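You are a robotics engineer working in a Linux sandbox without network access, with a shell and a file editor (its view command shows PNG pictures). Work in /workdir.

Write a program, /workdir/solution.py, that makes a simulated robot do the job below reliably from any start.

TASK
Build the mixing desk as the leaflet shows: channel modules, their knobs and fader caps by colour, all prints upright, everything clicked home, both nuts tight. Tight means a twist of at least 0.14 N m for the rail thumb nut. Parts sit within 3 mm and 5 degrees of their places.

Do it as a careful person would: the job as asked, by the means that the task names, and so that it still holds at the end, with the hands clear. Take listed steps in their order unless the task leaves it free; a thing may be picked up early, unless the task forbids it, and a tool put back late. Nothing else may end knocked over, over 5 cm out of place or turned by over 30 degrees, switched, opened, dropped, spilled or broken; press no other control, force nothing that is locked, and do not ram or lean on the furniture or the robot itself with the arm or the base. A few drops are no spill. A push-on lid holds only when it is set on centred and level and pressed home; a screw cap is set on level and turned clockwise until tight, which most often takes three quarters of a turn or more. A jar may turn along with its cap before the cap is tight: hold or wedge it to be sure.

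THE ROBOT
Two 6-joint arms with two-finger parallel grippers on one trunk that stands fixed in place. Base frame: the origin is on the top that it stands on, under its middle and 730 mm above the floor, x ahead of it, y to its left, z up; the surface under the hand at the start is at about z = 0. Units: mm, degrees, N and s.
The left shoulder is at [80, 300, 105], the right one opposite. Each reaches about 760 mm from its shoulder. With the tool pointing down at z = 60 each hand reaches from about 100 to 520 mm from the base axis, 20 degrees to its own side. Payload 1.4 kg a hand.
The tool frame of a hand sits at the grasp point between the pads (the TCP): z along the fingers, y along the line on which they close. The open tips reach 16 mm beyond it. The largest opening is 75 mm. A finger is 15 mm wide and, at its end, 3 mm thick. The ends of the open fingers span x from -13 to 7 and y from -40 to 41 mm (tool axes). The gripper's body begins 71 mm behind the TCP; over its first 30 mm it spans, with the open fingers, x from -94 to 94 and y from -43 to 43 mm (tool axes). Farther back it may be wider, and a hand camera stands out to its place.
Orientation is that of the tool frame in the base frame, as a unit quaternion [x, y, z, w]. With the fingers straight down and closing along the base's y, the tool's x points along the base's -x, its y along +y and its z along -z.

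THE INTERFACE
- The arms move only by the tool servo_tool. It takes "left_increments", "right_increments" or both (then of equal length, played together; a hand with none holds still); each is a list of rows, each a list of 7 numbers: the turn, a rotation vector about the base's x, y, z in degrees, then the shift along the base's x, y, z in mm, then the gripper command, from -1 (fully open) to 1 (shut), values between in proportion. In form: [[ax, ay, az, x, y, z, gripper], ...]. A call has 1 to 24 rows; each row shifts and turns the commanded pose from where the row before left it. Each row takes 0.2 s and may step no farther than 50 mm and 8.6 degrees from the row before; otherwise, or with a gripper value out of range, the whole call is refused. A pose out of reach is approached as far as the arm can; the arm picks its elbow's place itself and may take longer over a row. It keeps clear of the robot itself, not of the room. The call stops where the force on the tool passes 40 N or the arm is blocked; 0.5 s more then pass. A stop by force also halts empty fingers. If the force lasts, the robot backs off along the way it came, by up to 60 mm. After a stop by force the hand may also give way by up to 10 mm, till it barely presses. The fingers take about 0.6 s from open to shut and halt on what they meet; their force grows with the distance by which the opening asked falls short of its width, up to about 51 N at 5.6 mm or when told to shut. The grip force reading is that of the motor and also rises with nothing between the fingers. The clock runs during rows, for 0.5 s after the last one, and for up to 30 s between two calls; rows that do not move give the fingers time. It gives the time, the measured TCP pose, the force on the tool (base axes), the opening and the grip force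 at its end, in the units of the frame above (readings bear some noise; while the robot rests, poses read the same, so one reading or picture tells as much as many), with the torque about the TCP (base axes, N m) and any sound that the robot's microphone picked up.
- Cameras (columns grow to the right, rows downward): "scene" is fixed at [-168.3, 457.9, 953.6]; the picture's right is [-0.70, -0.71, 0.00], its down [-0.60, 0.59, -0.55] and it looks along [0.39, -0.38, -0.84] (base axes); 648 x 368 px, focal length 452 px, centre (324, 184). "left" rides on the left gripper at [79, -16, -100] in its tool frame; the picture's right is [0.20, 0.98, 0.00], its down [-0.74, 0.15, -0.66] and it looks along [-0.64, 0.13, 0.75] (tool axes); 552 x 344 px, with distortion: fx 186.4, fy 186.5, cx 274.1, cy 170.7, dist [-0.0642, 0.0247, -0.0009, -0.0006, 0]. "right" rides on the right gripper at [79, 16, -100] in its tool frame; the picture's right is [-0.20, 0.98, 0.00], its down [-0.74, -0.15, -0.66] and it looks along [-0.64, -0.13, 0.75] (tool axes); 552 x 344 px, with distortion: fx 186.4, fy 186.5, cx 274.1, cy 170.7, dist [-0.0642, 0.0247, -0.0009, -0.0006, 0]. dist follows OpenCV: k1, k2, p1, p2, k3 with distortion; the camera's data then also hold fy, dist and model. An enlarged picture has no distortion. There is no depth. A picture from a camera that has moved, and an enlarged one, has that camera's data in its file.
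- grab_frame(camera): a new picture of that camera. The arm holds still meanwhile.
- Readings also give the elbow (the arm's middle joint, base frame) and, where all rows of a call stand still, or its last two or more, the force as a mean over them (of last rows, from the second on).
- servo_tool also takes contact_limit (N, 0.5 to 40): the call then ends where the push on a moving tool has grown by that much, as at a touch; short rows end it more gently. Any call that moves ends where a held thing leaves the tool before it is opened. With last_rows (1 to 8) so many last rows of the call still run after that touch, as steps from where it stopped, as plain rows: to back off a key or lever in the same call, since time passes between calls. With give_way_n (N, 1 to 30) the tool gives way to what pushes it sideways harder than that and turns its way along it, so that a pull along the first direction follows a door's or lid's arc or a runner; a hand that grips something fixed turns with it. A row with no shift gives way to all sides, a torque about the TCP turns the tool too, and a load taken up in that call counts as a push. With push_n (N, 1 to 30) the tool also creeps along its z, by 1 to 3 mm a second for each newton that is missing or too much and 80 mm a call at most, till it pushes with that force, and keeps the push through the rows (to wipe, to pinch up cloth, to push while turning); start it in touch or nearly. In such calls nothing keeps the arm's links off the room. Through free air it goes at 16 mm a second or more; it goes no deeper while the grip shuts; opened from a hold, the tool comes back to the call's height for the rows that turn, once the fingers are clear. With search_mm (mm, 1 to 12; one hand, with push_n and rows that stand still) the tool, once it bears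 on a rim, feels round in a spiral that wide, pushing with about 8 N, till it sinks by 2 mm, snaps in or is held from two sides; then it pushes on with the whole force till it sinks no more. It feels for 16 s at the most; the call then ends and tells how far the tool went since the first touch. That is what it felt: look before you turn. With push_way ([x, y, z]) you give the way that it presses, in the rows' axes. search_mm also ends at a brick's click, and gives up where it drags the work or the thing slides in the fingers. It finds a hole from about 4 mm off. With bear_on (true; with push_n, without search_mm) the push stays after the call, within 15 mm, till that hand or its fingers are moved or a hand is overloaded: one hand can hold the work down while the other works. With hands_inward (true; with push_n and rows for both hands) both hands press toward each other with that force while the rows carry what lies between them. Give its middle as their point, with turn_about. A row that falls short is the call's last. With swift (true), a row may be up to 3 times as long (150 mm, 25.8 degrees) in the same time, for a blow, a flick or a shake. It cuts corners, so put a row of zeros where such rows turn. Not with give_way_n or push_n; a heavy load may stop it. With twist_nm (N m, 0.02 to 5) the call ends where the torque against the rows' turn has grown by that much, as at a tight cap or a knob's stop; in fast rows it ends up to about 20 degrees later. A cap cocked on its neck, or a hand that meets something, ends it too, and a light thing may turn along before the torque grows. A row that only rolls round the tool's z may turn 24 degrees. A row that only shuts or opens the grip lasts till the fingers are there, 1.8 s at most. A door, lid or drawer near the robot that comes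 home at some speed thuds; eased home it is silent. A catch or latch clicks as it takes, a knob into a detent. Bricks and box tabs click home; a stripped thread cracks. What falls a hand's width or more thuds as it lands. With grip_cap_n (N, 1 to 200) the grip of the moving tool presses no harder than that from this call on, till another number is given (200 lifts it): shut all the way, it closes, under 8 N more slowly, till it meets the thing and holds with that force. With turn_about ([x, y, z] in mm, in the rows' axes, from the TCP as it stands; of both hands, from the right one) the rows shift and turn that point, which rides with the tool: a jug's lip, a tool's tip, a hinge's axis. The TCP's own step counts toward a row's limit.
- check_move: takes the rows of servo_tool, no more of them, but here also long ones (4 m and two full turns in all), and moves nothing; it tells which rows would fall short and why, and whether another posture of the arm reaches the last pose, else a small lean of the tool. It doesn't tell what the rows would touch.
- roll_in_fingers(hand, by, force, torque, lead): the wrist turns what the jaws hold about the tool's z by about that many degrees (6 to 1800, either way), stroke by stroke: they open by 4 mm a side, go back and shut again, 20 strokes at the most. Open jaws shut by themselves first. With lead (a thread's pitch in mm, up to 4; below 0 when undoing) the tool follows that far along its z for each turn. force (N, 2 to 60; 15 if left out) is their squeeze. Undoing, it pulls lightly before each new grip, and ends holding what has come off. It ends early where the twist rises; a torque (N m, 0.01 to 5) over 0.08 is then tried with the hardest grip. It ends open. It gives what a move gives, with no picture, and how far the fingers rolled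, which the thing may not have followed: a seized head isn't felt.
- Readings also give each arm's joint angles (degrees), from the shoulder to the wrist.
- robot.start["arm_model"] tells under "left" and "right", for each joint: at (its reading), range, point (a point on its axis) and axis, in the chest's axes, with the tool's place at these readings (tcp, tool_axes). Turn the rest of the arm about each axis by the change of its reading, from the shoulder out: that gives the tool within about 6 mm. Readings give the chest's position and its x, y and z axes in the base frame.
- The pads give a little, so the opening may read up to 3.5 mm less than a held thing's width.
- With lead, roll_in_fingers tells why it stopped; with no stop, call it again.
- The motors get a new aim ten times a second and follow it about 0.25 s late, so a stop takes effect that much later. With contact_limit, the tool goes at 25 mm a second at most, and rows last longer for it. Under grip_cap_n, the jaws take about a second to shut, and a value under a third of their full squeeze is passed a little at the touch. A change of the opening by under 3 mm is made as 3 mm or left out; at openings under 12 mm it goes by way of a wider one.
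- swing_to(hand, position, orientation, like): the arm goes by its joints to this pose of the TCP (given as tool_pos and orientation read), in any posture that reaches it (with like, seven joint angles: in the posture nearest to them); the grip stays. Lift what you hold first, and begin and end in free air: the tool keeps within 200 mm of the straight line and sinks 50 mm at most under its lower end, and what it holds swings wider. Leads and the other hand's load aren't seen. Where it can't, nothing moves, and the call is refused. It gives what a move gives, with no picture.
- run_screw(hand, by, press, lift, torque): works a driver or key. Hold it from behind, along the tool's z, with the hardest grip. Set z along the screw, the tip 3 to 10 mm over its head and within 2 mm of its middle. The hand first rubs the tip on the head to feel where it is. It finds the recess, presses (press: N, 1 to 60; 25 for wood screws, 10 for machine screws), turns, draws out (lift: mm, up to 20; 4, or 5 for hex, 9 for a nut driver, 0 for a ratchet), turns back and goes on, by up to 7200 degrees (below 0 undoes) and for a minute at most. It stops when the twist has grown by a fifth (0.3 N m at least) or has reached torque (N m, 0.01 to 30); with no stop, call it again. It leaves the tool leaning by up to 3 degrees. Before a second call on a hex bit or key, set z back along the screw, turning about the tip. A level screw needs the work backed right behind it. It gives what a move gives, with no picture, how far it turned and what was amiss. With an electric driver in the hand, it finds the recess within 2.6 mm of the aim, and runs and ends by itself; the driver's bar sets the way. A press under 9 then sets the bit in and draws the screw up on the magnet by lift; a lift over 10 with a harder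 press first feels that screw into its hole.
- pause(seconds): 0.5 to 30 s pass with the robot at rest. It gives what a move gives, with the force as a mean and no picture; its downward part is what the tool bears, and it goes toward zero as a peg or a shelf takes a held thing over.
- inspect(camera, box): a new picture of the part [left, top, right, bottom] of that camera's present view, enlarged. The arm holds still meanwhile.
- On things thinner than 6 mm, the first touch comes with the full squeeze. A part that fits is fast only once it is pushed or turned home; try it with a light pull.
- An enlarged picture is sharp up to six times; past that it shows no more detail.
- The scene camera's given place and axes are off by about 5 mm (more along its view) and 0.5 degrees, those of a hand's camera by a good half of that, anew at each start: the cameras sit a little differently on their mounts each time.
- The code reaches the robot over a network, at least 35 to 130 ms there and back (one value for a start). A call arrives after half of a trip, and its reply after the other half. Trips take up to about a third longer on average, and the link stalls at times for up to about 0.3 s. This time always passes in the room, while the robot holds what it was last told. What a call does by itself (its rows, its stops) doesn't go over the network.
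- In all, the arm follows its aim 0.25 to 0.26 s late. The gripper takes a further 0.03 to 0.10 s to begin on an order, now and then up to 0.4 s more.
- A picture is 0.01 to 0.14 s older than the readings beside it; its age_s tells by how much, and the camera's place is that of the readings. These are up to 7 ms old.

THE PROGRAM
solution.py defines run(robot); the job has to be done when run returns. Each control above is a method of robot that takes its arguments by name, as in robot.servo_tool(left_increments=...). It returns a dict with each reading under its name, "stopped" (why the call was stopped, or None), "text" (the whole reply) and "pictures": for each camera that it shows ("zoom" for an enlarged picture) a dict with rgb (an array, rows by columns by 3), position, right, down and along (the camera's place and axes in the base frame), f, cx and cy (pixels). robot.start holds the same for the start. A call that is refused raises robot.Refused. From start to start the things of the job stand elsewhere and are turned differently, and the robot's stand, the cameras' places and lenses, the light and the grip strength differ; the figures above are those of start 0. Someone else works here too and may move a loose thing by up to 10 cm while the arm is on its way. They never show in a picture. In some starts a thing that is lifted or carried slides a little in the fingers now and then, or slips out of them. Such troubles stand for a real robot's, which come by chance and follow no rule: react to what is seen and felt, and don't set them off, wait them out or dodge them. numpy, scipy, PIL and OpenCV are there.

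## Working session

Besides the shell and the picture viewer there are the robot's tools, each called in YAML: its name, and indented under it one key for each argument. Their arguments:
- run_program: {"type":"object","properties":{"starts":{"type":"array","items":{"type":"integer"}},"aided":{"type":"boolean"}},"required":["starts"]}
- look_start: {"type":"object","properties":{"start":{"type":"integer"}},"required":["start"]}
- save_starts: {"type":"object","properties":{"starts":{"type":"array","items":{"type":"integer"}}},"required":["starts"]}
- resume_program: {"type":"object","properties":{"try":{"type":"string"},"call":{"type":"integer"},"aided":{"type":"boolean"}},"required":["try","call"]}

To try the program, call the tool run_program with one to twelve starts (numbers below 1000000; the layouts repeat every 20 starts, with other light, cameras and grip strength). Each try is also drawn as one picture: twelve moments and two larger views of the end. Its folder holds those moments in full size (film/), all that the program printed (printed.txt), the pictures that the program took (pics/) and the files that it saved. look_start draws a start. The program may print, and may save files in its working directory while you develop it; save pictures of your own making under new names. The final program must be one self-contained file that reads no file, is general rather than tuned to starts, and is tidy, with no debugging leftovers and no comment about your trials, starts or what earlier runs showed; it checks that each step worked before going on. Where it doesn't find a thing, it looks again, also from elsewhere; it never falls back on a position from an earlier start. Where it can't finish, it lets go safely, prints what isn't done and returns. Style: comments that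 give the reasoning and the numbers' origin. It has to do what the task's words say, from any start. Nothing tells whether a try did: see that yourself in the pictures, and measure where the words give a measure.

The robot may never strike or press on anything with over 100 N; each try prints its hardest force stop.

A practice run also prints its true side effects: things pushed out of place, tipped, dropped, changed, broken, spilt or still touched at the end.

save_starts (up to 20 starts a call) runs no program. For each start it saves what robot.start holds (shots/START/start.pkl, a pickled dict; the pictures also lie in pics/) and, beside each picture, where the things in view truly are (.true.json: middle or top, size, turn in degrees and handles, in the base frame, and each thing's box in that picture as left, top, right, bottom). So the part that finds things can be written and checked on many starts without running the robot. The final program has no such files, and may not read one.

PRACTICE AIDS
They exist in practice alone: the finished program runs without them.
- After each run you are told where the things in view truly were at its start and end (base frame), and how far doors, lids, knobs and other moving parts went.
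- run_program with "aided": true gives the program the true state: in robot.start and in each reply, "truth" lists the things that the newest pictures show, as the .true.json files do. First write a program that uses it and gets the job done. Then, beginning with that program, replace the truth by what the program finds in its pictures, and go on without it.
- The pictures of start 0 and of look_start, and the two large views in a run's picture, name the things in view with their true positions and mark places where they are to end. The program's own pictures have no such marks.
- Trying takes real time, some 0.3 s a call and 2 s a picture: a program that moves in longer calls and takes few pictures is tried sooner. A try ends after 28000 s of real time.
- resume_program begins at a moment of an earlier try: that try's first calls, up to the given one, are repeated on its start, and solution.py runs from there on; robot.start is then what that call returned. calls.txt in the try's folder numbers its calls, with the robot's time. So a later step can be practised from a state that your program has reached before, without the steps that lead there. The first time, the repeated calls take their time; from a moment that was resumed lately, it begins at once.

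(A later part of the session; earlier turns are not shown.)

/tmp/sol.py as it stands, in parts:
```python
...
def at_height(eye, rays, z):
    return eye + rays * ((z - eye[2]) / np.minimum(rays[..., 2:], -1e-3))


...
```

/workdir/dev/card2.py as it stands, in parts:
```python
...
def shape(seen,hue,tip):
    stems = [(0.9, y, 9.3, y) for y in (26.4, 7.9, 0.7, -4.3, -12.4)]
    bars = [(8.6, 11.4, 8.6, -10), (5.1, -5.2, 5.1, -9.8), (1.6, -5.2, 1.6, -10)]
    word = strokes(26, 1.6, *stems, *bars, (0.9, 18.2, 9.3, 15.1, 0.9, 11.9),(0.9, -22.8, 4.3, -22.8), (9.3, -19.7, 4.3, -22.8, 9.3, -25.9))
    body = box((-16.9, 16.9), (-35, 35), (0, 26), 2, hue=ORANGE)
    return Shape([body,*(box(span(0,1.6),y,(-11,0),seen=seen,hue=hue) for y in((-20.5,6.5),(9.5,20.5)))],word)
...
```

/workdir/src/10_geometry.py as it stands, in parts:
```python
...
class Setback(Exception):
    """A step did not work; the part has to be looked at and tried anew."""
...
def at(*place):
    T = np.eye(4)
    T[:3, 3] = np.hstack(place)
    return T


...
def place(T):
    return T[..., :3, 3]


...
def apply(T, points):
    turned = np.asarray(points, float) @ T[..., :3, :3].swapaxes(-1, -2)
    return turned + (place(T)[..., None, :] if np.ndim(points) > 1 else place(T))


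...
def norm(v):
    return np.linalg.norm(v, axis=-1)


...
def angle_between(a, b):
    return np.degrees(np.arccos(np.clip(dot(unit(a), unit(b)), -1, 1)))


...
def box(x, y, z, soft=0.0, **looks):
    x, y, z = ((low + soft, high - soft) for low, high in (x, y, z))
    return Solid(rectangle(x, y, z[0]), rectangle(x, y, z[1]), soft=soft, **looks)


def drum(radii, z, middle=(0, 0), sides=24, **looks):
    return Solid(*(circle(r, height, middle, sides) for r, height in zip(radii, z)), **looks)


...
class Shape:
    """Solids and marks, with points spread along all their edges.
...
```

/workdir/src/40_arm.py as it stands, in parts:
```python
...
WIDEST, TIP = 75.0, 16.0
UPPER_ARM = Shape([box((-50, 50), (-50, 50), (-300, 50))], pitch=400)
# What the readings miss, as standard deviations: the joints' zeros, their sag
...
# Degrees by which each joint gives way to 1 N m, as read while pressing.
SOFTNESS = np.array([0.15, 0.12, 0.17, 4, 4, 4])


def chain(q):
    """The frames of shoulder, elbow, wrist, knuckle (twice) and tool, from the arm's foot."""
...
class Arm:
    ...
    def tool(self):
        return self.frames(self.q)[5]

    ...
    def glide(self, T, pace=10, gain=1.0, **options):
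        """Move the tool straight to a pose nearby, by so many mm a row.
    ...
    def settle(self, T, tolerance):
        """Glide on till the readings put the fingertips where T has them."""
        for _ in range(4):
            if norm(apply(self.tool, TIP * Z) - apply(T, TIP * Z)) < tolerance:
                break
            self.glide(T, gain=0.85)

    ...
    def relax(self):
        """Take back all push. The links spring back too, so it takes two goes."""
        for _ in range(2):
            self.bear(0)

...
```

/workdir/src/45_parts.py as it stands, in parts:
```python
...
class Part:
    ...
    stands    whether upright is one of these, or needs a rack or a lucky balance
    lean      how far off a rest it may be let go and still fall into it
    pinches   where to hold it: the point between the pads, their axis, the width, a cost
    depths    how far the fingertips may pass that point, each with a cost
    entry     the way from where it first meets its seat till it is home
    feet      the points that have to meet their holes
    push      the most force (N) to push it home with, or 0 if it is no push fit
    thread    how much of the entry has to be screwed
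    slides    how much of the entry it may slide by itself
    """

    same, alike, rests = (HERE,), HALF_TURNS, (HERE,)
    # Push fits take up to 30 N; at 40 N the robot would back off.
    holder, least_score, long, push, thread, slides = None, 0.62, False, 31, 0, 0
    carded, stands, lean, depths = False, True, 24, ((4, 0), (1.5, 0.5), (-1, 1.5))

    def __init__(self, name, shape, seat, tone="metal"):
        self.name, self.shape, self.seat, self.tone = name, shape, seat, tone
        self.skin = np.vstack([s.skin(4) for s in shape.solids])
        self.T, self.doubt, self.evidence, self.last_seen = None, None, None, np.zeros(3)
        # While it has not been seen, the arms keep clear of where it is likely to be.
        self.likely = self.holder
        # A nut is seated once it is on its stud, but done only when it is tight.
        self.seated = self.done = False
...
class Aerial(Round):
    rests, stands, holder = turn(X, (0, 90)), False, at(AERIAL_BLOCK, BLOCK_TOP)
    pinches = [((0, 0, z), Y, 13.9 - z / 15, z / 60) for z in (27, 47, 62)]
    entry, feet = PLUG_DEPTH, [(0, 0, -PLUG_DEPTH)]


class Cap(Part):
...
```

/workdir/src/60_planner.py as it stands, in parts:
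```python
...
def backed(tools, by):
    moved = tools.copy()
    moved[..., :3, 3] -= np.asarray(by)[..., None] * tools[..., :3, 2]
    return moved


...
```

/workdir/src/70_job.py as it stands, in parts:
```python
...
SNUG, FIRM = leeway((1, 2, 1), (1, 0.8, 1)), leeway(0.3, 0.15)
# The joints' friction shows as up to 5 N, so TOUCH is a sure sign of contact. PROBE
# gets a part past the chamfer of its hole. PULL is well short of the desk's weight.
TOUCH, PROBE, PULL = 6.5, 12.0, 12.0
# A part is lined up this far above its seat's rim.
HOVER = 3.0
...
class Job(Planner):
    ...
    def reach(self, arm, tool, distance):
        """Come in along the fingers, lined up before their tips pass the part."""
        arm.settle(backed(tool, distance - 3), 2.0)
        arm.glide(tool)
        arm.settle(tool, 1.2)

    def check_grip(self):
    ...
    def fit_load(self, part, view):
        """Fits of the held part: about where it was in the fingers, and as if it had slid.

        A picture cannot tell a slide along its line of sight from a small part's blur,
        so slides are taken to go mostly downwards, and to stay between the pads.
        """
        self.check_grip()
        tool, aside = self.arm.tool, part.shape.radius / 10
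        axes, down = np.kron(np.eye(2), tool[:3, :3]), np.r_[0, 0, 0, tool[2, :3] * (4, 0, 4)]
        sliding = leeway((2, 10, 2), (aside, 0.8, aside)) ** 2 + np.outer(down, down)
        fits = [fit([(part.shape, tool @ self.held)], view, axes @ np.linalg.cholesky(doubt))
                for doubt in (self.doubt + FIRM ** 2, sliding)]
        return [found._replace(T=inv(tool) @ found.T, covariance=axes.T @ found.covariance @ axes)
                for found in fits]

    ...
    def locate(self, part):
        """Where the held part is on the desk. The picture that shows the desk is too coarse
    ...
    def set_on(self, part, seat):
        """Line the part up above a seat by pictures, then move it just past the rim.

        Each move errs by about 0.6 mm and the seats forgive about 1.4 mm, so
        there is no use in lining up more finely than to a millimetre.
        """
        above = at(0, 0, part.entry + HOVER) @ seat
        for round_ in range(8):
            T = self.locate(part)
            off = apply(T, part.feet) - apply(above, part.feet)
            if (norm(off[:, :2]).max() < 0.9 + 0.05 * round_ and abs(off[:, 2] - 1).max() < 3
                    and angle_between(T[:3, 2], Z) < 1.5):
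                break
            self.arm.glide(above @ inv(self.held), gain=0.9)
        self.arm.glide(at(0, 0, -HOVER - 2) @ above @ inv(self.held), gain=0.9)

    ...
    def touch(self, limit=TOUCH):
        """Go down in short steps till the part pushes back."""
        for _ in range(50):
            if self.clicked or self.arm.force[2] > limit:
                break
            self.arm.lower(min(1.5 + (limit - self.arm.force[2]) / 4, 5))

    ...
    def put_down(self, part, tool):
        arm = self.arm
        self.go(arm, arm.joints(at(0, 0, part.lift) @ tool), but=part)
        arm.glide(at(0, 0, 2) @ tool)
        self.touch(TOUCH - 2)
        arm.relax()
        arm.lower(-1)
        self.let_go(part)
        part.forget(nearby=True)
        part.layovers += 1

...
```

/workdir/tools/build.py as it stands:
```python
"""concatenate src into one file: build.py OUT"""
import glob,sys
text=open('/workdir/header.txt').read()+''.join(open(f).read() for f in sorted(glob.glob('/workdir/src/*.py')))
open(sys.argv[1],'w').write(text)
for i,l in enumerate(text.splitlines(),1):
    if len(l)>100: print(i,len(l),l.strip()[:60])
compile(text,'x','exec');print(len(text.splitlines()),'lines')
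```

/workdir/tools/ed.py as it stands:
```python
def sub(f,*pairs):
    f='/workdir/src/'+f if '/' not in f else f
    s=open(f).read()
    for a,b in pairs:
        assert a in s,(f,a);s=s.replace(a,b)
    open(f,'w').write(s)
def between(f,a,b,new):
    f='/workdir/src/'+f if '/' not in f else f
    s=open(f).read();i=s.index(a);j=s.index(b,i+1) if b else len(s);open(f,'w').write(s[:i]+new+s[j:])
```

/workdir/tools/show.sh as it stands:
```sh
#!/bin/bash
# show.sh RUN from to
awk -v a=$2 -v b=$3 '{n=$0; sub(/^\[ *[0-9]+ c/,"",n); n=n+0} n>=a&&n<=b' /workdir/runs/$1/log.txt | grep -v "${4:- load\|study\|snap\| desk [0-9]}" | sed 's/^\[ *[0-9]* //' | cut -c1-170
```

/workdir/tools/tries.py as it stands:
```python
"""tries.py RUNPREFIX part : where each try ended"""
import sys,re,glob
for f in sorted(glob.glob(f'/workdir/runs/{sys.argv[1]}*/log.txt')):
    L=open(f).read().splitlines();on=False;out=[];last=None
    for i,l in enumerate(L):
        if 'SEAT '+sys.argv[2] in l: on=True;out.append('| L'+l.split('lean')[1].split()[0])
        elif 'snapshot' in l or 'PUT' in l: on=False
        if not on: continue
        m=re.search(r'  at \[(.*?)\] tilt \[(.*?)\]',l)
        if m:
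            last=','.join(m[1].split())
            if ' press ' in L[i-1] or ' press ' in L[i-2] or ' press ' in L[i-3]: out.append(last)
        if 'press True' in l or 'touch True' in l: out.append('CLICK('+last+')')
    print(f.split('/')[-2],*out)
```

```bash
cd /workdir; PYTHONPATH=tools python - <<'E'
from ed import *
sub('45_parts.py',("""    entry, feet = PLUG_DEPTH, [(0, 0, -PLUG_DEPTH)]

""","""    entry, feet, slip = PLUG_DEPTH, [(0, 0, -PLUG_DEPTH)], 7

    def settled(self, T, eye, floor):
        # The map does not have the hole in its block.
        middle, height = apply(T, self.shape.centre), apply(self.holder, self.shape.centre)[2]
        if norm((place(T) - place(self.holder))[:2]) < 12 and angle_between(T[:3, 2], Z) < 15:
            return at(at_height(eye, middle - eye, height) - self.shape.centre)
        return super().settled(T, eye, floor)

"""),
("""    slides    how much of the entry it may slide by itself
""","""    slides    how much of the entry it may slide by itself
    slip      about how far it may sink in the fingers and still be held
"""),
("""    carded, stands, lean, depths = False, True, 24, ((4, 0), (1.5, 0.5), (-1, 1.5))
""","""    carded, stands, lean, slip, depths = False, True, 24, 4, ((4, 0), (1.5, 0.5), (-1, 1.5))
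"""))
sub('40_arm.py',("UPPER_ARM = Shape([box((-50, 50), (-50, 50), (-300, 50))], pitch=400)","UPPER_ARM = Shape([drum((37, 37), (-300, 40), sides=12)], pitch=400)"),
('''        """Glide on till the readings put the fingertips where T has them."""
        for _ in range(4):
''','''        """Glide on till the readings put the fingertips where T has them, or they touch."""
        for _ in range(4):
            if norm(self.force) > 1.5 * TOUCH:
                return self.relax()
'''),
("""SOFTNESS = np.array([0.15, 0.12, 0.17, 4, 4, 4])
""","""SOFTNESS = np.array([0.15, 0.12, 0.17, 4, 4, 4])
# The joints' friction shows as up to 5 N, so this much is a sure sign of contact.
TOUCH = 6.5
"""))
sub('70_job.py',("""# The joints' friction shows as up to 5 N, so TOUCH is a sure sign of contact. PROBE
# gets a part past the chamfer of its hole. PULL is well short of the desk's weight.
TOUCH, PROBE, PULL = 6.5, 12.0, 12.0
""","""# PROBE gets a part past the chamfer of its hole. PULL is well short of the desk's weight.
PROBE, PULL = 12.0, 12.0
# Far from the desk the table may be so much higher than it is reckoned to be.
UNEVEN = 5.0
"""),
("""        arm.glide(tool)
        arm.settle(tool, 1.2)
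""","""        arm.glide(backed(tool, UNEVEN))
        arm.settle(tool, 1.2)
"""),
("        arm.glide(at(0, 0, 2) @ tool)\n","        arm.glide(at(0, 0, UNEVEN) @ tool)\n"),
("""        axes, down = np.kron(np.eye(2), tool[:3, :3]), np.r_[0, 0, 0, tool[2, :3] * (4, 0, 4)]
""","""        axes, down = np.kron(np.eye(2), tool[:3, :3]), part.slip * np.r_[0, 0, 0, tool[2, :3] * (X + Z)]
"""),
("""            T = self.locate(part)
            off = apply(T, part.feet) - apply(above, part.feet)
""","""            T = self.locate(part)
            if self.arm.force[2] > 2 * TOUCH:
                raise Setback("it meets something above its seat")
            off = apply(T, part.feet) - apply(above, part.feet)
"""))
E
grep -n "^X\|^Z\|X, Y, Z" src/10_geometry.py; sed -n 1,90p src/10_geometry.py
```

```text
24:X, Y, Z = np.eye(3)
import contextlib
import copy
import functools
import itertools
from collections import namedtuple

import cv2
import numpy as np
from numpy.linalg import inv
from scipy.ndimage import gaussian_filter1d, maximum_filter1d
from scipy.optimize import linprog
from scipy.sparse.csgraph import shortest_path
from scipy.spatial.transform import Rotation


class Setback(Exception):
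    """A step did not work; the part has to be looked at and tried anew."""


# --------------------------------------------------------------------------
# Poses: 4 x 4 matrices or arrays of them, in mm and degrees
# --------------------------------------------------------------------------

X, Y, Z = np.eye(3)
HERE = np.eye(4)


def at(*place):
    T = np.eye(4)
    T[:3, 3] = np.hstack(place)
    return T


def turn(axis, angle):
    """A turn about a unit axis; an array of angles gives an array of poses."""
    angle = np.radians(np.asarray(angle, float))[..., None, None]
    x, y, z = axis
    K = np.array([[0, -z, y, 0], [z, 0, -x, 0], [-y, x, 0, 0], [0, 0, 0, 0]])
    return HERE + np.sin(angle) * K + (1 - np.cos(angle)) * (K @ K)


def place(T):
    return T[..., :3, 3]


def rotvec(T):
    return Rotation.from_matrix(T[..., :3, :3]).as_rotvec(degrees=True)


def apply(T, points):
    turned = np.asarray(points, float) @ T[..., :3, :3].swapaxes(-1, -2)
    return turned + (place(T)[..., None, :] if np.ndim(points) > 1 else place(T))


def nudge(step, pivot=np.zeros(3)):
    """The move that turns by the vector step[:3] about the pivot and shifts by step[3:]."""
    return at(pivot + step[3:]) @ turn(unit(step[:3]), norm(step[:3])) @ at(-pivot)


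def step_of(move, pivot):
    """The step for which nudge(step, pivot) is that move."""
    return np.r_[rotvec(move), apply(move, pivot) - pivot]


def norm(v):
    return np.linalg.norm(v, axis=-1)


def unit(v):
    return v / (norm(v)[..., None] + 1e-12)


def dot(a, b):
    return (a * b).sum(-1)


def angle_between(a, b):
    return np.degrees(np.arccos(np.clip(dot(unit(a), unit(b)), -1, 1)))


def swing(a, b):
    """The smallest turn that takes direction a to direction b, as a vector."""
    return unit(np.cross(a, b)) * angle_between(a, b)


# --------------------------------------------------------------------------
# Shapes: a few convex solids and the marks printed on them
# --------------------------------------------------------------------------

NO_HUE = np.zeros(3)
```

```bash
cd /workdir; G=' desk [0-9]\|snap\| load\|draw_out'; tools/show.sh 030_start127 530 585 "$G" | head -20; tools/show.sh 030_start127 700 735 "$G" | head -24;  tools/show.sh 030_start139 800 816 ' desk [0-9]' ; python tools/tries.py 030_start137 phones | cut -c1-300; python tools/tries.py 030_start120 "yellow knob" | cut -c1-300; tools/show.sh 030_start120 590 640 "$G" | head -24;  tools/show.sh 030_start137 1000 1040 "$G" | head -24
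```

```text
c530] choose yellow knob right cost 1.3 lean 20 w 17.0 hold [ 2.9 -2.9 19.4] 20
c534] study yellow knob 534 True [-164.4 -333.2  -26.8] tilt 0.6 ev [120.  37.]
c541] PRINT yellow knob: it is not between the fingers as it should be
c547] CHECK desk [0. 0. 0. 0. 0. 0.]
c548] SURVEY 1 yellow knob [-173.  -306.    55.9]
c555] study yellow knob 555 True [-163.1 -332.7  -29.5] tilt 0.5 ev [63. 11.]
c555] choose yellow knob right cost 1.5 lean 19 w 17.0 hold [ 1.1  4.  19.4] 20
c557] study yellow knob 557 True [-162.2 -334.   -27.5] tilt 1.2 ev [125.  30.]
c564] PRINT yellow knob: it is not between the fingers as it should be
c570] CHECK desk [0. 0. 0. 0. 0. 0.]
c571] SURVEY 1 yellow knob [-171.9 -290.6   59.9]
c702] SEAT blue knob lean 10 q [  61.   28.   79.   70.   12. -101.]
c705]   at [ 0.5  0.1 22.8] tilt [0.1 0. ]  F [-1. -2. -1.] 
c707]   at [ 0.6  0.2 14.7] tilt [-0.2  0.2]  F [-1.  0. -0.] 
c712]   touch False -3.5:-1 -5.8:0 -6.4:4 -6.8:7 side [ 1.5 -1.3] F [-2.  2.]
c713]   press False -1.7:11 side [-1.9  1. ] F [-1. -2.]
c714]   at [ 0.3 -0.3  0.9] tilt [-0.9 -0.5]  F [-1. -2. 11.] 
c715]   press True -1.4:10 side [-0.5 -0.5] F [-1. -2.]
c719] HOME blue knob click
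c720] choose red fader cap left cost 3.2 lean 27 w 15.6 hold [-2.1 -0.  19.8] 10
c725] study red fader cap 725 True [-183.1  138.9  -35.3] tilt 32.1 ev [189.  90.  91. 140.]
c730] PRINT red fader cap: the left arm cannot reach
c734] CHECK desk [0. 0. 0. 0. 0. 0.]
c735] SURVEY 1 red fader cap [-183.1  138.9  -35.3]
c801]   load 801 f798 0.83 87 [ 1.3  5.8  0.8  0.6 -0.   0.5] | 0.84 92  22.9
c801]   SLID green fader cap [ 1.3  5.8  0.8  0.6 -0.   0.5] up [ 0.6 -0.  -0.8]
c801] SEAT green fader cap lean 56 q [-49.   2. 125.   5.  32.  24.]
c804]   load 804 f313 0.89 92 [-0.2  0.4 -0.2 -0.5  0.1  0.4] | 0.92 92  22.9
c804]   at [-1.9  1.4 23.5] tilt [-0.   0.1] yaw 0.3 F [ 1. -1. -0.] 
c806]   load 806 f313 0.86 92 [-0.2  0.4 -0.2 -0.6  0.1  0.5] | 0.90 92  22.9
c806]   at [ 0.1  0.1 11.1] tilt [0.6 0.2] yaw -0.0 F [-1.  0.  0.] 
c812]   touch False -2.9:0 -5.6:1 -8.3:2 -9.4:4 -10.0:7 side [-0.3 -0.2] F [-1.  4.]
c813]   press False -3.3:14 side [-0.3  1.3] F [-1.  3.]
c814]   load 814 f313 0.30 84 [-0.2 -0.1 -0.1 -0.1  0.   0.1] | 0.31 116  22.9
c815]   load 815 f798 0.00 0 [-0.  0.  0.  0. -0. -0.] | 0.00 0  22.9
c815] PRINT green fader cap: it is not to be seen between the fingers
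030_start137 | L1 -0.5,-0.2,10.5 -0.3,-0.4,10.8 0.9,0.1,10.4 -0.3,0.9,10.7 0.5,0.,9.4 -1.1,0.,10.9 0.4,0.5,10.6 | L0 -0.8,-0.3,0.1 CLICK(-0.8,-0.3,0.1)
030_start120 | L48 -4.9,-0.5,11.1 0.3,0.1,7.9 -0.5,0.3,8.4 1.5,0.2,10.3 -0.2,0.4,9.1 3.1,0.4,10.2 0.7,0.6,9.3 | L1 0.1,0.5,0.6 CLICK(0.1,0.5,0.6)
c590]   press False -1.6:10 -2.7:13 side [-3.  -0.2] F [-1. -0.]
c592]   at [-4.  -0.1 10.7] tilt [-4.1 -2.9]  F [-1. -0. 13.] 
c595]   at [ 2.3 -0.1 11.1] tilt [-4.2 -3. ]  F [1. 2. 0.] 
c597]   at [ 0.7  0.5 11.7] tilt [-0.7 -0. ]  F [2. 3. 1.] 
c599]   at [-0.1  0.4 13.6] tilt [-0.1  0.2]  F [ 0.  2. -0.] 
c605]   touch False -1.6:2 -2.1:4 -2.4:4 -3.1:6 -3.7:9 side [ 0.  -0.6] F [-3. -0.]
c606]   press False -1.8:11 side [-2.  -0.4] F [1. 1.]
c607]   at [0.3 0.1 7.9] tilt [ 0.6 -0.4]  F [ 1.  1. 11.] 
c612]   at [ 0.6  1.4 12.7] tilt [ 1.  -0.1]  F [-1.  0. -1.] 
c614]   at [ 0.6 -0.2 16.3] tilt [0.3 0.1]  F [ 0.  1. -1.] 
c616]   at [ 0.5 -1.3 15. ] tilt [-0.2  0. ]  F [ 0. -0.  0.] 
c618]   at [-1.3 -0.9 13.6] tilt [-0.4  0.2]  F [-0.  0. -0.] 
c620]   at [-0.8 -0.1 12.7] tilt [-0.1 -0.3]  F [ 1.  0. -0.] 
c624]   touch False -1.1:1 -2.5:3 -2.8:7 side [ 0.7 -0.6] F [-3.  1.]
c626]   press False -2.1:8 -3.2:13 side [-4.3  0.4] F [ 1. -0.]
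c627]   at [-0.5  0.3  8.4] tilt [ 0.4 -0.7]  F [ 1. -0. 13.] 
c633]   at [-0.6  0.7 11.8] tilt [-0.1 -0. ]  F [-0.  0. -1.] 
c635]   at [-0.3  1.2 14.6] tilt [ 0.1 -0.2]  F [1. 0. 0.] 
c637]   at [-1.1 -0.7 14.2] tilt [-0.  -0.1]  F [ 1.  1. -0.] 
c639]   at [-1.2 -0.7 14.1] tilt [-0. -0.]  F [0. 0. 1.] 
c1001]   touch False -2.3:2 -5.0:-0 -8.6:0 -11.0:1 -11.4:10 side [0.3 0.3] F [ 2. -0.]
c1003]   press True -0.7:8 -1.9:14 side [ 1.5 -1.3] F [0. 1.]
c1007] HOME master knob click
c1008] choose phones knob right cost 0.0 lean 1 w 22.7 hold [-0.   0.  20.2] 0
c1010] study phones knob 1010 True [ -36.6 -243.5  -29.3] tilt 0.4 ev [136.   4.]
c1016] SEAT phones knob lean 1 q [38. 22. 89. 65. -1. 84.]
c1018]   at [-1.1 -1.5 26. ] tilt [0.2 0.3]  F [-2. -0. -0.] 
c1020]   at [ 1.   0.2 14.1] tilt [-0.4 -0.2]  F [0. 0. 0.] 
c1022]   at [-0.5  0.2 11.9] tilt [-0.2 -0. ]  F [2. 0. 1.] 
c1024]   touch False -0.9:9 side [-0.9  0.7] F [ 2. -0.]
c1025]   press False -1.0:12 side [ 0.8 -1.5] F [1. 1.]
c1026]   at [-0.5 -0.2 10.5] tilt [-0.4 -0.3]  F [ 1.  1. 12.] 
c1031]   at [ 0.8  0.7 14.7] tilt [-0.1  0. ]  F [-1. -0. -1.] 
c1033]   touch False -0.5:7 side [-0.4  0.1] F [0. 0.]
c1034]   press False -1.1:14 side [-0.5 -1. ] F [ 2. -0.]
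c1035]   at [-0.3 -0.4 10.8] tilt [ 0.1 -0.6]  F [ 2. -0. 14.] 
c1039]   at [-0.8 -0.2 13.2] tilt [ 1.1 -0.6]  F [-0. -0. -0.] 
```

```bash
cd /workdir; python tools/build.py /tmp/built.py; cat src/20_shapes.py | sed -n 1,14p; sed -n 30,153p src/20_shapes.py; cat src/35_room.py
```

```text
1743 101 rough.append(((share - 0.2) * edges.weight @ edges.length, n
2007 101 points = points[(points[:, 2] <= BOARD + 1) & (room.gaps(poi
2054 101 hold = pinching(middle + aside, axis, chance.uniform(0, 360)
2084 101 for more, lying, _ in self.attitudes(arm, part, holds.T[k], 
2187 104 axes, down = np.kron(np.eye(2), tool[:3, :3]), part.slip * n
2326 101 """Whether a picture shows it in its seat, or up to a rise a
2377 102 tools = at(0, 0, 2.5) @ part.seat @ turn(Z, np.arange(0, -36
2524 lines


# --------------------------------------------------------------------------
# The kit. Sizes were measured in enlarged pictures. All places are given from
# the middle of the desk's top: x to the rear, y to the left, z up. A part's
# frame lies in the middle of the face that it sits on and has these axes once
# the part is fitted with its print upright.
# --------------------------------------------------------------------------

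def hue_of(*rgb):
    return unit(np.array(rgb) - np.mean(rgb))


PAINTS = {"red": hue_of(200, 45, 45), "yellow": hue_of(235, 200, 40),

def patch(middle, size, z, hue=NO_HUE, light=0):
    return Mark(rectangle(span(middle[0], size[0]), span(middle[1], size[1]), z), hue, light)


def strokes(z, width, *lines, hue=NO_HUE):
    """Dark print: each line is given as x, y, x, y, ... of its corners."""
    marks = []
    for line in lines:
        corners = np.c_[np.reshape(line, (-1, 2)), np.full(len(line) // 2, z)]
        for a, b in zip(corners, corners[1:]):
            side = width / 2 * unit(np.cross(Z, b - a))
            marks.append(Mark([a - side, b - side, b + side, a + side], hue, -1))
    return marks


def bore(radius, z, middle=(0, 0), seen=1):
    """The mouth of a hole: on the underside at z = 0, else on top."""
    return Mark(circle(radius, z, middle)[::1 if z else -1], light=-1, seen=seen)


def card(x=span(0, 1.6), y=span(0, 1.6)):
    """The circuit card under a part, which plugs into a slot of the desk."""
    return box(x, y, (-CARD_DEPTH, 0), seen=0.3)


def shaft(middle, z):
    """A potentiometer's shaft with the flat hexagonal nut at its foot."""
    return [drum((5.8, 5.8), (z, z + 1), middle, 6, seen=0),
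            drum((3, 3), (z + 1, z + SHAFT_HEIGHT), middle, 12)]


def desk_shape():
    solids = [box((-110.6, 108.5), (-142, 142), (BOARD, 0), seen=0.3)]
    for y in ((142.7, 152), (-150.9, -140.2)):
        solids.append(box((-112.5, 108.5), y, (BOARD, 1.3), 1.5, hue=WOOD, seen=0.3))
    solids += [drum((2.8, 2.8), (0, STUD_HEIGHT), middle, 12) for middle in STUDS]
    solids += shaft(MASTER_SHAFT, 0) + shaft(PHONES_SHAFT, 0)
    marks = [patch((-103.4, SLOTS[c][1]), (12.4, 35.4), 0, PAINTS[c]) for c in PAINTS]
    frames = [(middle, (77.7, 10.2)) for middle in SLOTS.values()]
    for middle, size in frames + [(BATTERY_SLOT, (10.2, 48)), (METER_SLOT, (36.2, 10.2))]:
        marks += [patch(middle, size, 0, light=1),
                  patch(middle, np.subtract(size, 6.4), 0, light=-1)]
    marks += [Mark(circle(6.9, 0.5, AERIAL_SOCKET), light=1), bore(3.4, 0.5, AERIAL_SOCKET)]
    return Shape(solids, marks, 3)


def board_shape():
    """The board that the desk is fixed to, with the aerial's block and the racks' bars."""
    solids = [box((-166.7, 344), (-348.6, 399), (TABLE, BOARD)),
              box(*(span(middle, 28) for middle in AERIAL_BLOCK), (BOARD, BLOCK_TOP))]
    bars = [(-9, 10, (176, 402)), (90.7, 10, (176, 402)),
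            (91.3, 7, (-340, -281)), (114.8, 7, (-340, -281))]
    solids += [box(span(x, width), y, (BOARD, RACK_TOP)) for x, width, y in bars]
    solids += [box((82, 128), span(y, 7), (BOARD, RACK_TOP)) for y in (-225, -189)]
    return Shape(solids, pitch=6)


def print_on(colour):
    """Hue and lightness of the print: black on yellow, white on the rest."""
    return (NO_HUE, -1) if colour == "yellow" else (-PAINTS[colour], 1)


def module_shape(colour):
    top = MODULE_HEIGHT
    solids = [box((-60, 60), (-17.3, 17.3), (0, top), 0.99, hue=PAINTS[colour]),
              box((60, 82), (-12, 12), (0, TAB_HEIGHT)), card(x=(-35, 35)),
              box(span(FADER_X, 7.8), (-1.05, 1.05), (top, top + TANG_HEIGHT))]
    marks = [patch((-23.8, 0), (55.5, 2.9), top, light=-1)]
    marks += [patch((-50.6 + 6.63 * k, y), (0.8, 5.6), top, *print_on(colour))
              for k in range(9) for y in (-8.9, 8.9)]
    return Shape(solids + shaft((GAIN_X, 0), top), marks, 3)


def rail_shape():
    holes = [bore(3.9, z, (0, y), seen=3) for z in (0, RAIL_HEIGHT) for y in (-52, 52)]
    return Shape([box((-9, 9), (-98, 98), (0, RAIL_HEIGHT))], holes, 3, mirrors=True)


def nut_shape():
    """A knurled drum on a narrower collar."""
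    solids = [drum((10.9, 10.9), (3.9, 14.4)), drum((7, 7), (0, 3.9), seen=0.3)]
    return Shape(solids, [bore(3.2, 15), bore(3.2, 0)])


def knob_shape(radii, height, disc, hue=NO_HUE):
    """A fluted cone with a metal disc on top and the bore beneath."""
    marks = [Mark(circle(disc, height), -hue, 1), bore(3.1, 0)]
    return Shape([drum(radii, (0, height - 0.7), hue=hue)], marks)


def master_shape():
    """All mirror, with flutes 1 mm deep. The rim of its disc is lost in any glare."""
    marks = [Mark(circle(13.6, 20), seen=0.15), bore(3.1, 0)]
    return Shape([drum((17.2, 16), (0, 19.3), rough=0.5)], marks, mirrors=True)


def cap_shape(colour):
    body = box((-11.8, 11.8), (-7.8, 7.8), (0, 16), 1.5, hue=PAINTS[colour])
    slot = Mark(rectangle(span(0, 9), span(0, 2.8), 0)[::-1], light=-1)
    return Shape([body], [patch((0, 0), (2.3, 14.1), 16, *print_on(colour)), slot], 1.5)


def battery_shape():
    """Its marks are the straight strokes of the word BATTERY."""
    stems = [(0.9, y, 9.3, y) for y in (26.4, 7.9, 0.7, -4.3, -12.4)]
    bars = [(8.6, 11.4, 8.6, -10), (5.1, -5.2, 5.1, -9.8), (1.6, -5.2, 1.6, -10)]
    word = strokes(26, 1.6, *stems, *bars, (0.9, 18.2, 9.3, 15.1, 0.9, 11.9),
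                   (0.9, -22.8, 4.3, -22.8), (9.3, -19.7, 4.3, -22.8, 9.3, -25.9))
    body = box((-16.9, 16.9), (-35, 35), (0, 26), 2, hue=ORANGE)
    return Shape([body, card(y=(-20.5, 6.5)), card(y=(9.5, 20.5))], word)


def meter_shape():
    """Its marks are the face, the scale with its red end, the needle and the letters VU."""
    marks = [patch((0, 0), (31.5, 45.1), 22, light=1),
             *strokes(22, 0.9, (1.3, 18, 5.5, 12, 7.8, 5.5, 8.4, 0, 7.3, -7.5),
                      (3.2, 17.2, -13.8, 4.2)),
             *strokes(22, 1.7, (7.3, -7.5, 5, -13, 1.4, -17.6), hue=PAINTS["red"]),
             *strokes(22, 1.2, (-5.8, 5.6, -11.8, 3.3, -5.8, 1),
                      (-5.8, -0.7, -11.2, -0.7, -11.2, -4.8, -5.8, -4.8))]
    return Shape([box((-19, 19), (-26, 26), (0, 22), 1.5), card(x=(-14.5, 14.5))], marks)




# --------------------------------------------------------------------------
# What is in the way
# --------------------------------------------------------------------------

def disc(radius):
    return cv2.getStructuringElement(cv2.MORPH_ELLIPSE, (2 * radius + 1, 2 * radius + 1))


def at_height(eye, rays, z):
    return eye + rays * ((z - eye[2]) / np.minimum(rays[..., 2:], -1e-3))


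class Room:
    """The height of everything on the table, as a map of 2 mm cells."""

    CELL, CORNER, CELLS = 2.0, np.array([-520.0, -900.0]), np.array([450, 900])
    # The map is also kept with everything grown sideways by so many cells.
    GROWTH = np.array([0, 1, 2, 4, 7, 12, 20, 28, 36])

    def __init__(self, items, under=None):
        self.height = under.height.copy() if under else np.full(self.CELLS, TABLE, np.float32)
        for shape, T in items:
            for solid in shape.solids:
                self.add(solid, T)

    def cells(self, points):
        index = np.rint((points[..., :2] - self.CORNER) / self.CELL).astype(int)
        return tuple(np.moveaxis(np.clip(index, 0, self.CELLS - 1), -1, 0))

    def add(self, solid, T):
        corners = apply(T, solid.corners)
        rows, columns = (np.arange(index[0], index[1] + 1) for index in
                         self.cells(np.array([corners.min(0) - 4, corners.max(0) + 4])))
        normals = solid.normals @ T[:3, :3].T
        # Half a cell is added sideways, so that thin things fall on one.
        offsets = solid.offsets + normals @ place(T) + norm(normals[:, :2]) * self.CELL / 2
        x, y = self.CORNER[0] + self.CELL * rows, self.CORNER[1] + self.CELL * columns
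        rise = np.where(abs(normals[:, 2]) < 1e-6, 1e-6, normals[:, 2])
        z = (offsets - x[:, None, None] * normals[:, 0] - y[:, None] * normals[:, 1]) / rise
        top, bottom = z[..., rise > 0].min(-1), z[..., rise < 0].max(-1)
        window = np.ix_(rows, columns)
        self.height[window] = np.maximum(self.height[window], np.where(top > bottom, top, TABLE))

    def height_at(self, points):
        return self.height[self.cells(points)]

    def grown(self):
        maps = [self.height]
        for by in np.diff(self.GROWTH):
            maps.append(cv2.dilate(maps[-1], disc(by)))
        return np.stack(maps, -1)

    def gaps(self, points, radii):
        """The clearance of balls. Heights are known better than places and count double."""
        above = (points[..., 2] - radii).astype(np.float32)[..., None]
        beside = ((self.GROWTH + 0.5) * self.CELL - radii[:, None]).astype(np.float32)
        return np.minimum(2 * (above - self.grown[self.cells(points)]), beside).max(-1)

    def ground(self, eye, ray, rise):
        """The height of what a thing lies on whose middle is on the ray, so far above it."""
        points = at_height(eye, ray, np.arange(60, TABLE - 1, -2)[:, None] + rise)
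        heights = self.height_at(points)
        height = heights[np.argmax(heights >= points[:, 2] - rise - 0.1)]
        # Parts lie between the racks' bars and beside the block rather than on them.
        return height if height > BLOCK_TOP + 1 else min(height, BOARD)

    def shows(self, points, eyes):
        """Whether nothing stands between points and eyes, but for the first 20 mm."""
        way = eyes - points
        ray = np.linspace(points + 20 * unit(way), points + 0.8 * way, 40)
        return (ray[..., 2] > self.height_at(ray)).all(0)
```

```bash
cd /workdir && python tools/build.py /tmp/built.py; cat solution.py; ls; wc -l src/*.py; cat /tmp/sm.py 2>/dev/null | head -40
```

```text
1743 101 rough.append(((share - 0.2) * edges.weight @ edges.length, n
2007 101 points = points[(points[:, 2] <= BOARD + 1) & (room.gaps(poi
2054 101 hold = pinching(middle + aside, axis, chance.uniform(0, 360)
2084 101 for more, lying, _ in self.attitudes(arm, part, holds.T[k], 
2187 104 axes, down = np.kron(np.eye(2), tool[:3, :3]), part.slip * n
2326 101 """Whether a picture shows it in its seat, or up to a rise a
2377 102 tools = at(0, 0, 2.5) @ part.seat @ turn(Z, np.arange(0, -36
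2524 lines
import sys;sys.path.insert(0,'/workdir/dev')
from tracer import *
def run(robot): trial(robot)
bak_025
bak_026
bak_027
bak_028
bak_030
dev
header.txt
old
pics
runs
shots
solution.py
src
start0
tools
view
   228 src/10_geometry.py
   159 src/20_shapes.py
   272 src/30_vision.py
    74 src/35_room.py
   364 src/40_arm.py
   296 src/45_parts.py
   254 src/50_bench.py
   209 src/55_blobs.py
   227 src/60_planner.py
   430 src/70_job.py
  2513 total
import sys;sys.path.insert(0,'/workdir/dev')
from load import *
run='029_start100'
b=bench(run,kit())
ns=numbers(run);print(ns)
for n in ns[-6:]:
    v=load(run,n,b.things())
    if v.focal[0]>200: continue
    for th in (False,True):
        B=blobs(v,b.in_reach,th)
        for bl in B[:4]:
            p,f=recognise(v,bl,[p for p in b.parts if could_be(p,bl)],b.floor,th)
            print(n,th,bl.tone,p and p.name,f and round(f.score,2))
    break
```

```bash
cd /workdir && cat tools/ed.py tools/build.py header.txt 2>/dev/null; ls src; cat src/header.txt 2>/dev/null
```

```text
def sub(f,*pairs):
    f='/workdir/src/'+f if '/' not in f else f
    s=open(f).read()
    for a,b in pairs:
        assert a in s,(f,a);s=s.replace(a,b)
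    open(f,'w').write(s)
def between(f,a,b,new):
    f='/workdir/src/'+f if '/' not in f else f
    s=open(f).read();i=s.index(a);j=s.index(b,i+1) if b else len(s);open(f,'w').write(s[:i]+new+s[j:])
"""concatenate src into one file: build.py OUT"""
import glob,sys
text=open('/workdir/header.txt').read()+''.join(open(f).read() for f in sorted(glob.glob('/workdir/src/*.py')))
open(sys.argv[1],'w').write(text)
for i,l in enumerate(text.splitlines(),1):
    if len(l)>100: print(i,len(l),l.strip()[:60])
compile(text,'x','exec');print(len(text.splitlines()),'lines')
"""Builds the mixing desk in the leaflet's order.

The arms' readings are off by millimetres and degrees, and the seats forgive
about one millimetre. So the desk itself serves as a calibration target: all is
placed in its frame (its top is z = 0), and each part is lined up with its seat
by pictures that show both at once, then felt in and pushed till it clicks.

Parts are found by fitting models of them to the edges in the hand cameras'
pictures. One that lies so that no hold leads to its seat is put down on the way
and taken anew. Lengths are in mm, angles in degrees and forces in N.
"""
10_geometry.py
20_shapes.py
30_vision.py
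35_room.py
40_arm.py
45_parts.py
50_bench.py
55_blobs.py
60_planner.py
70_job.py
```

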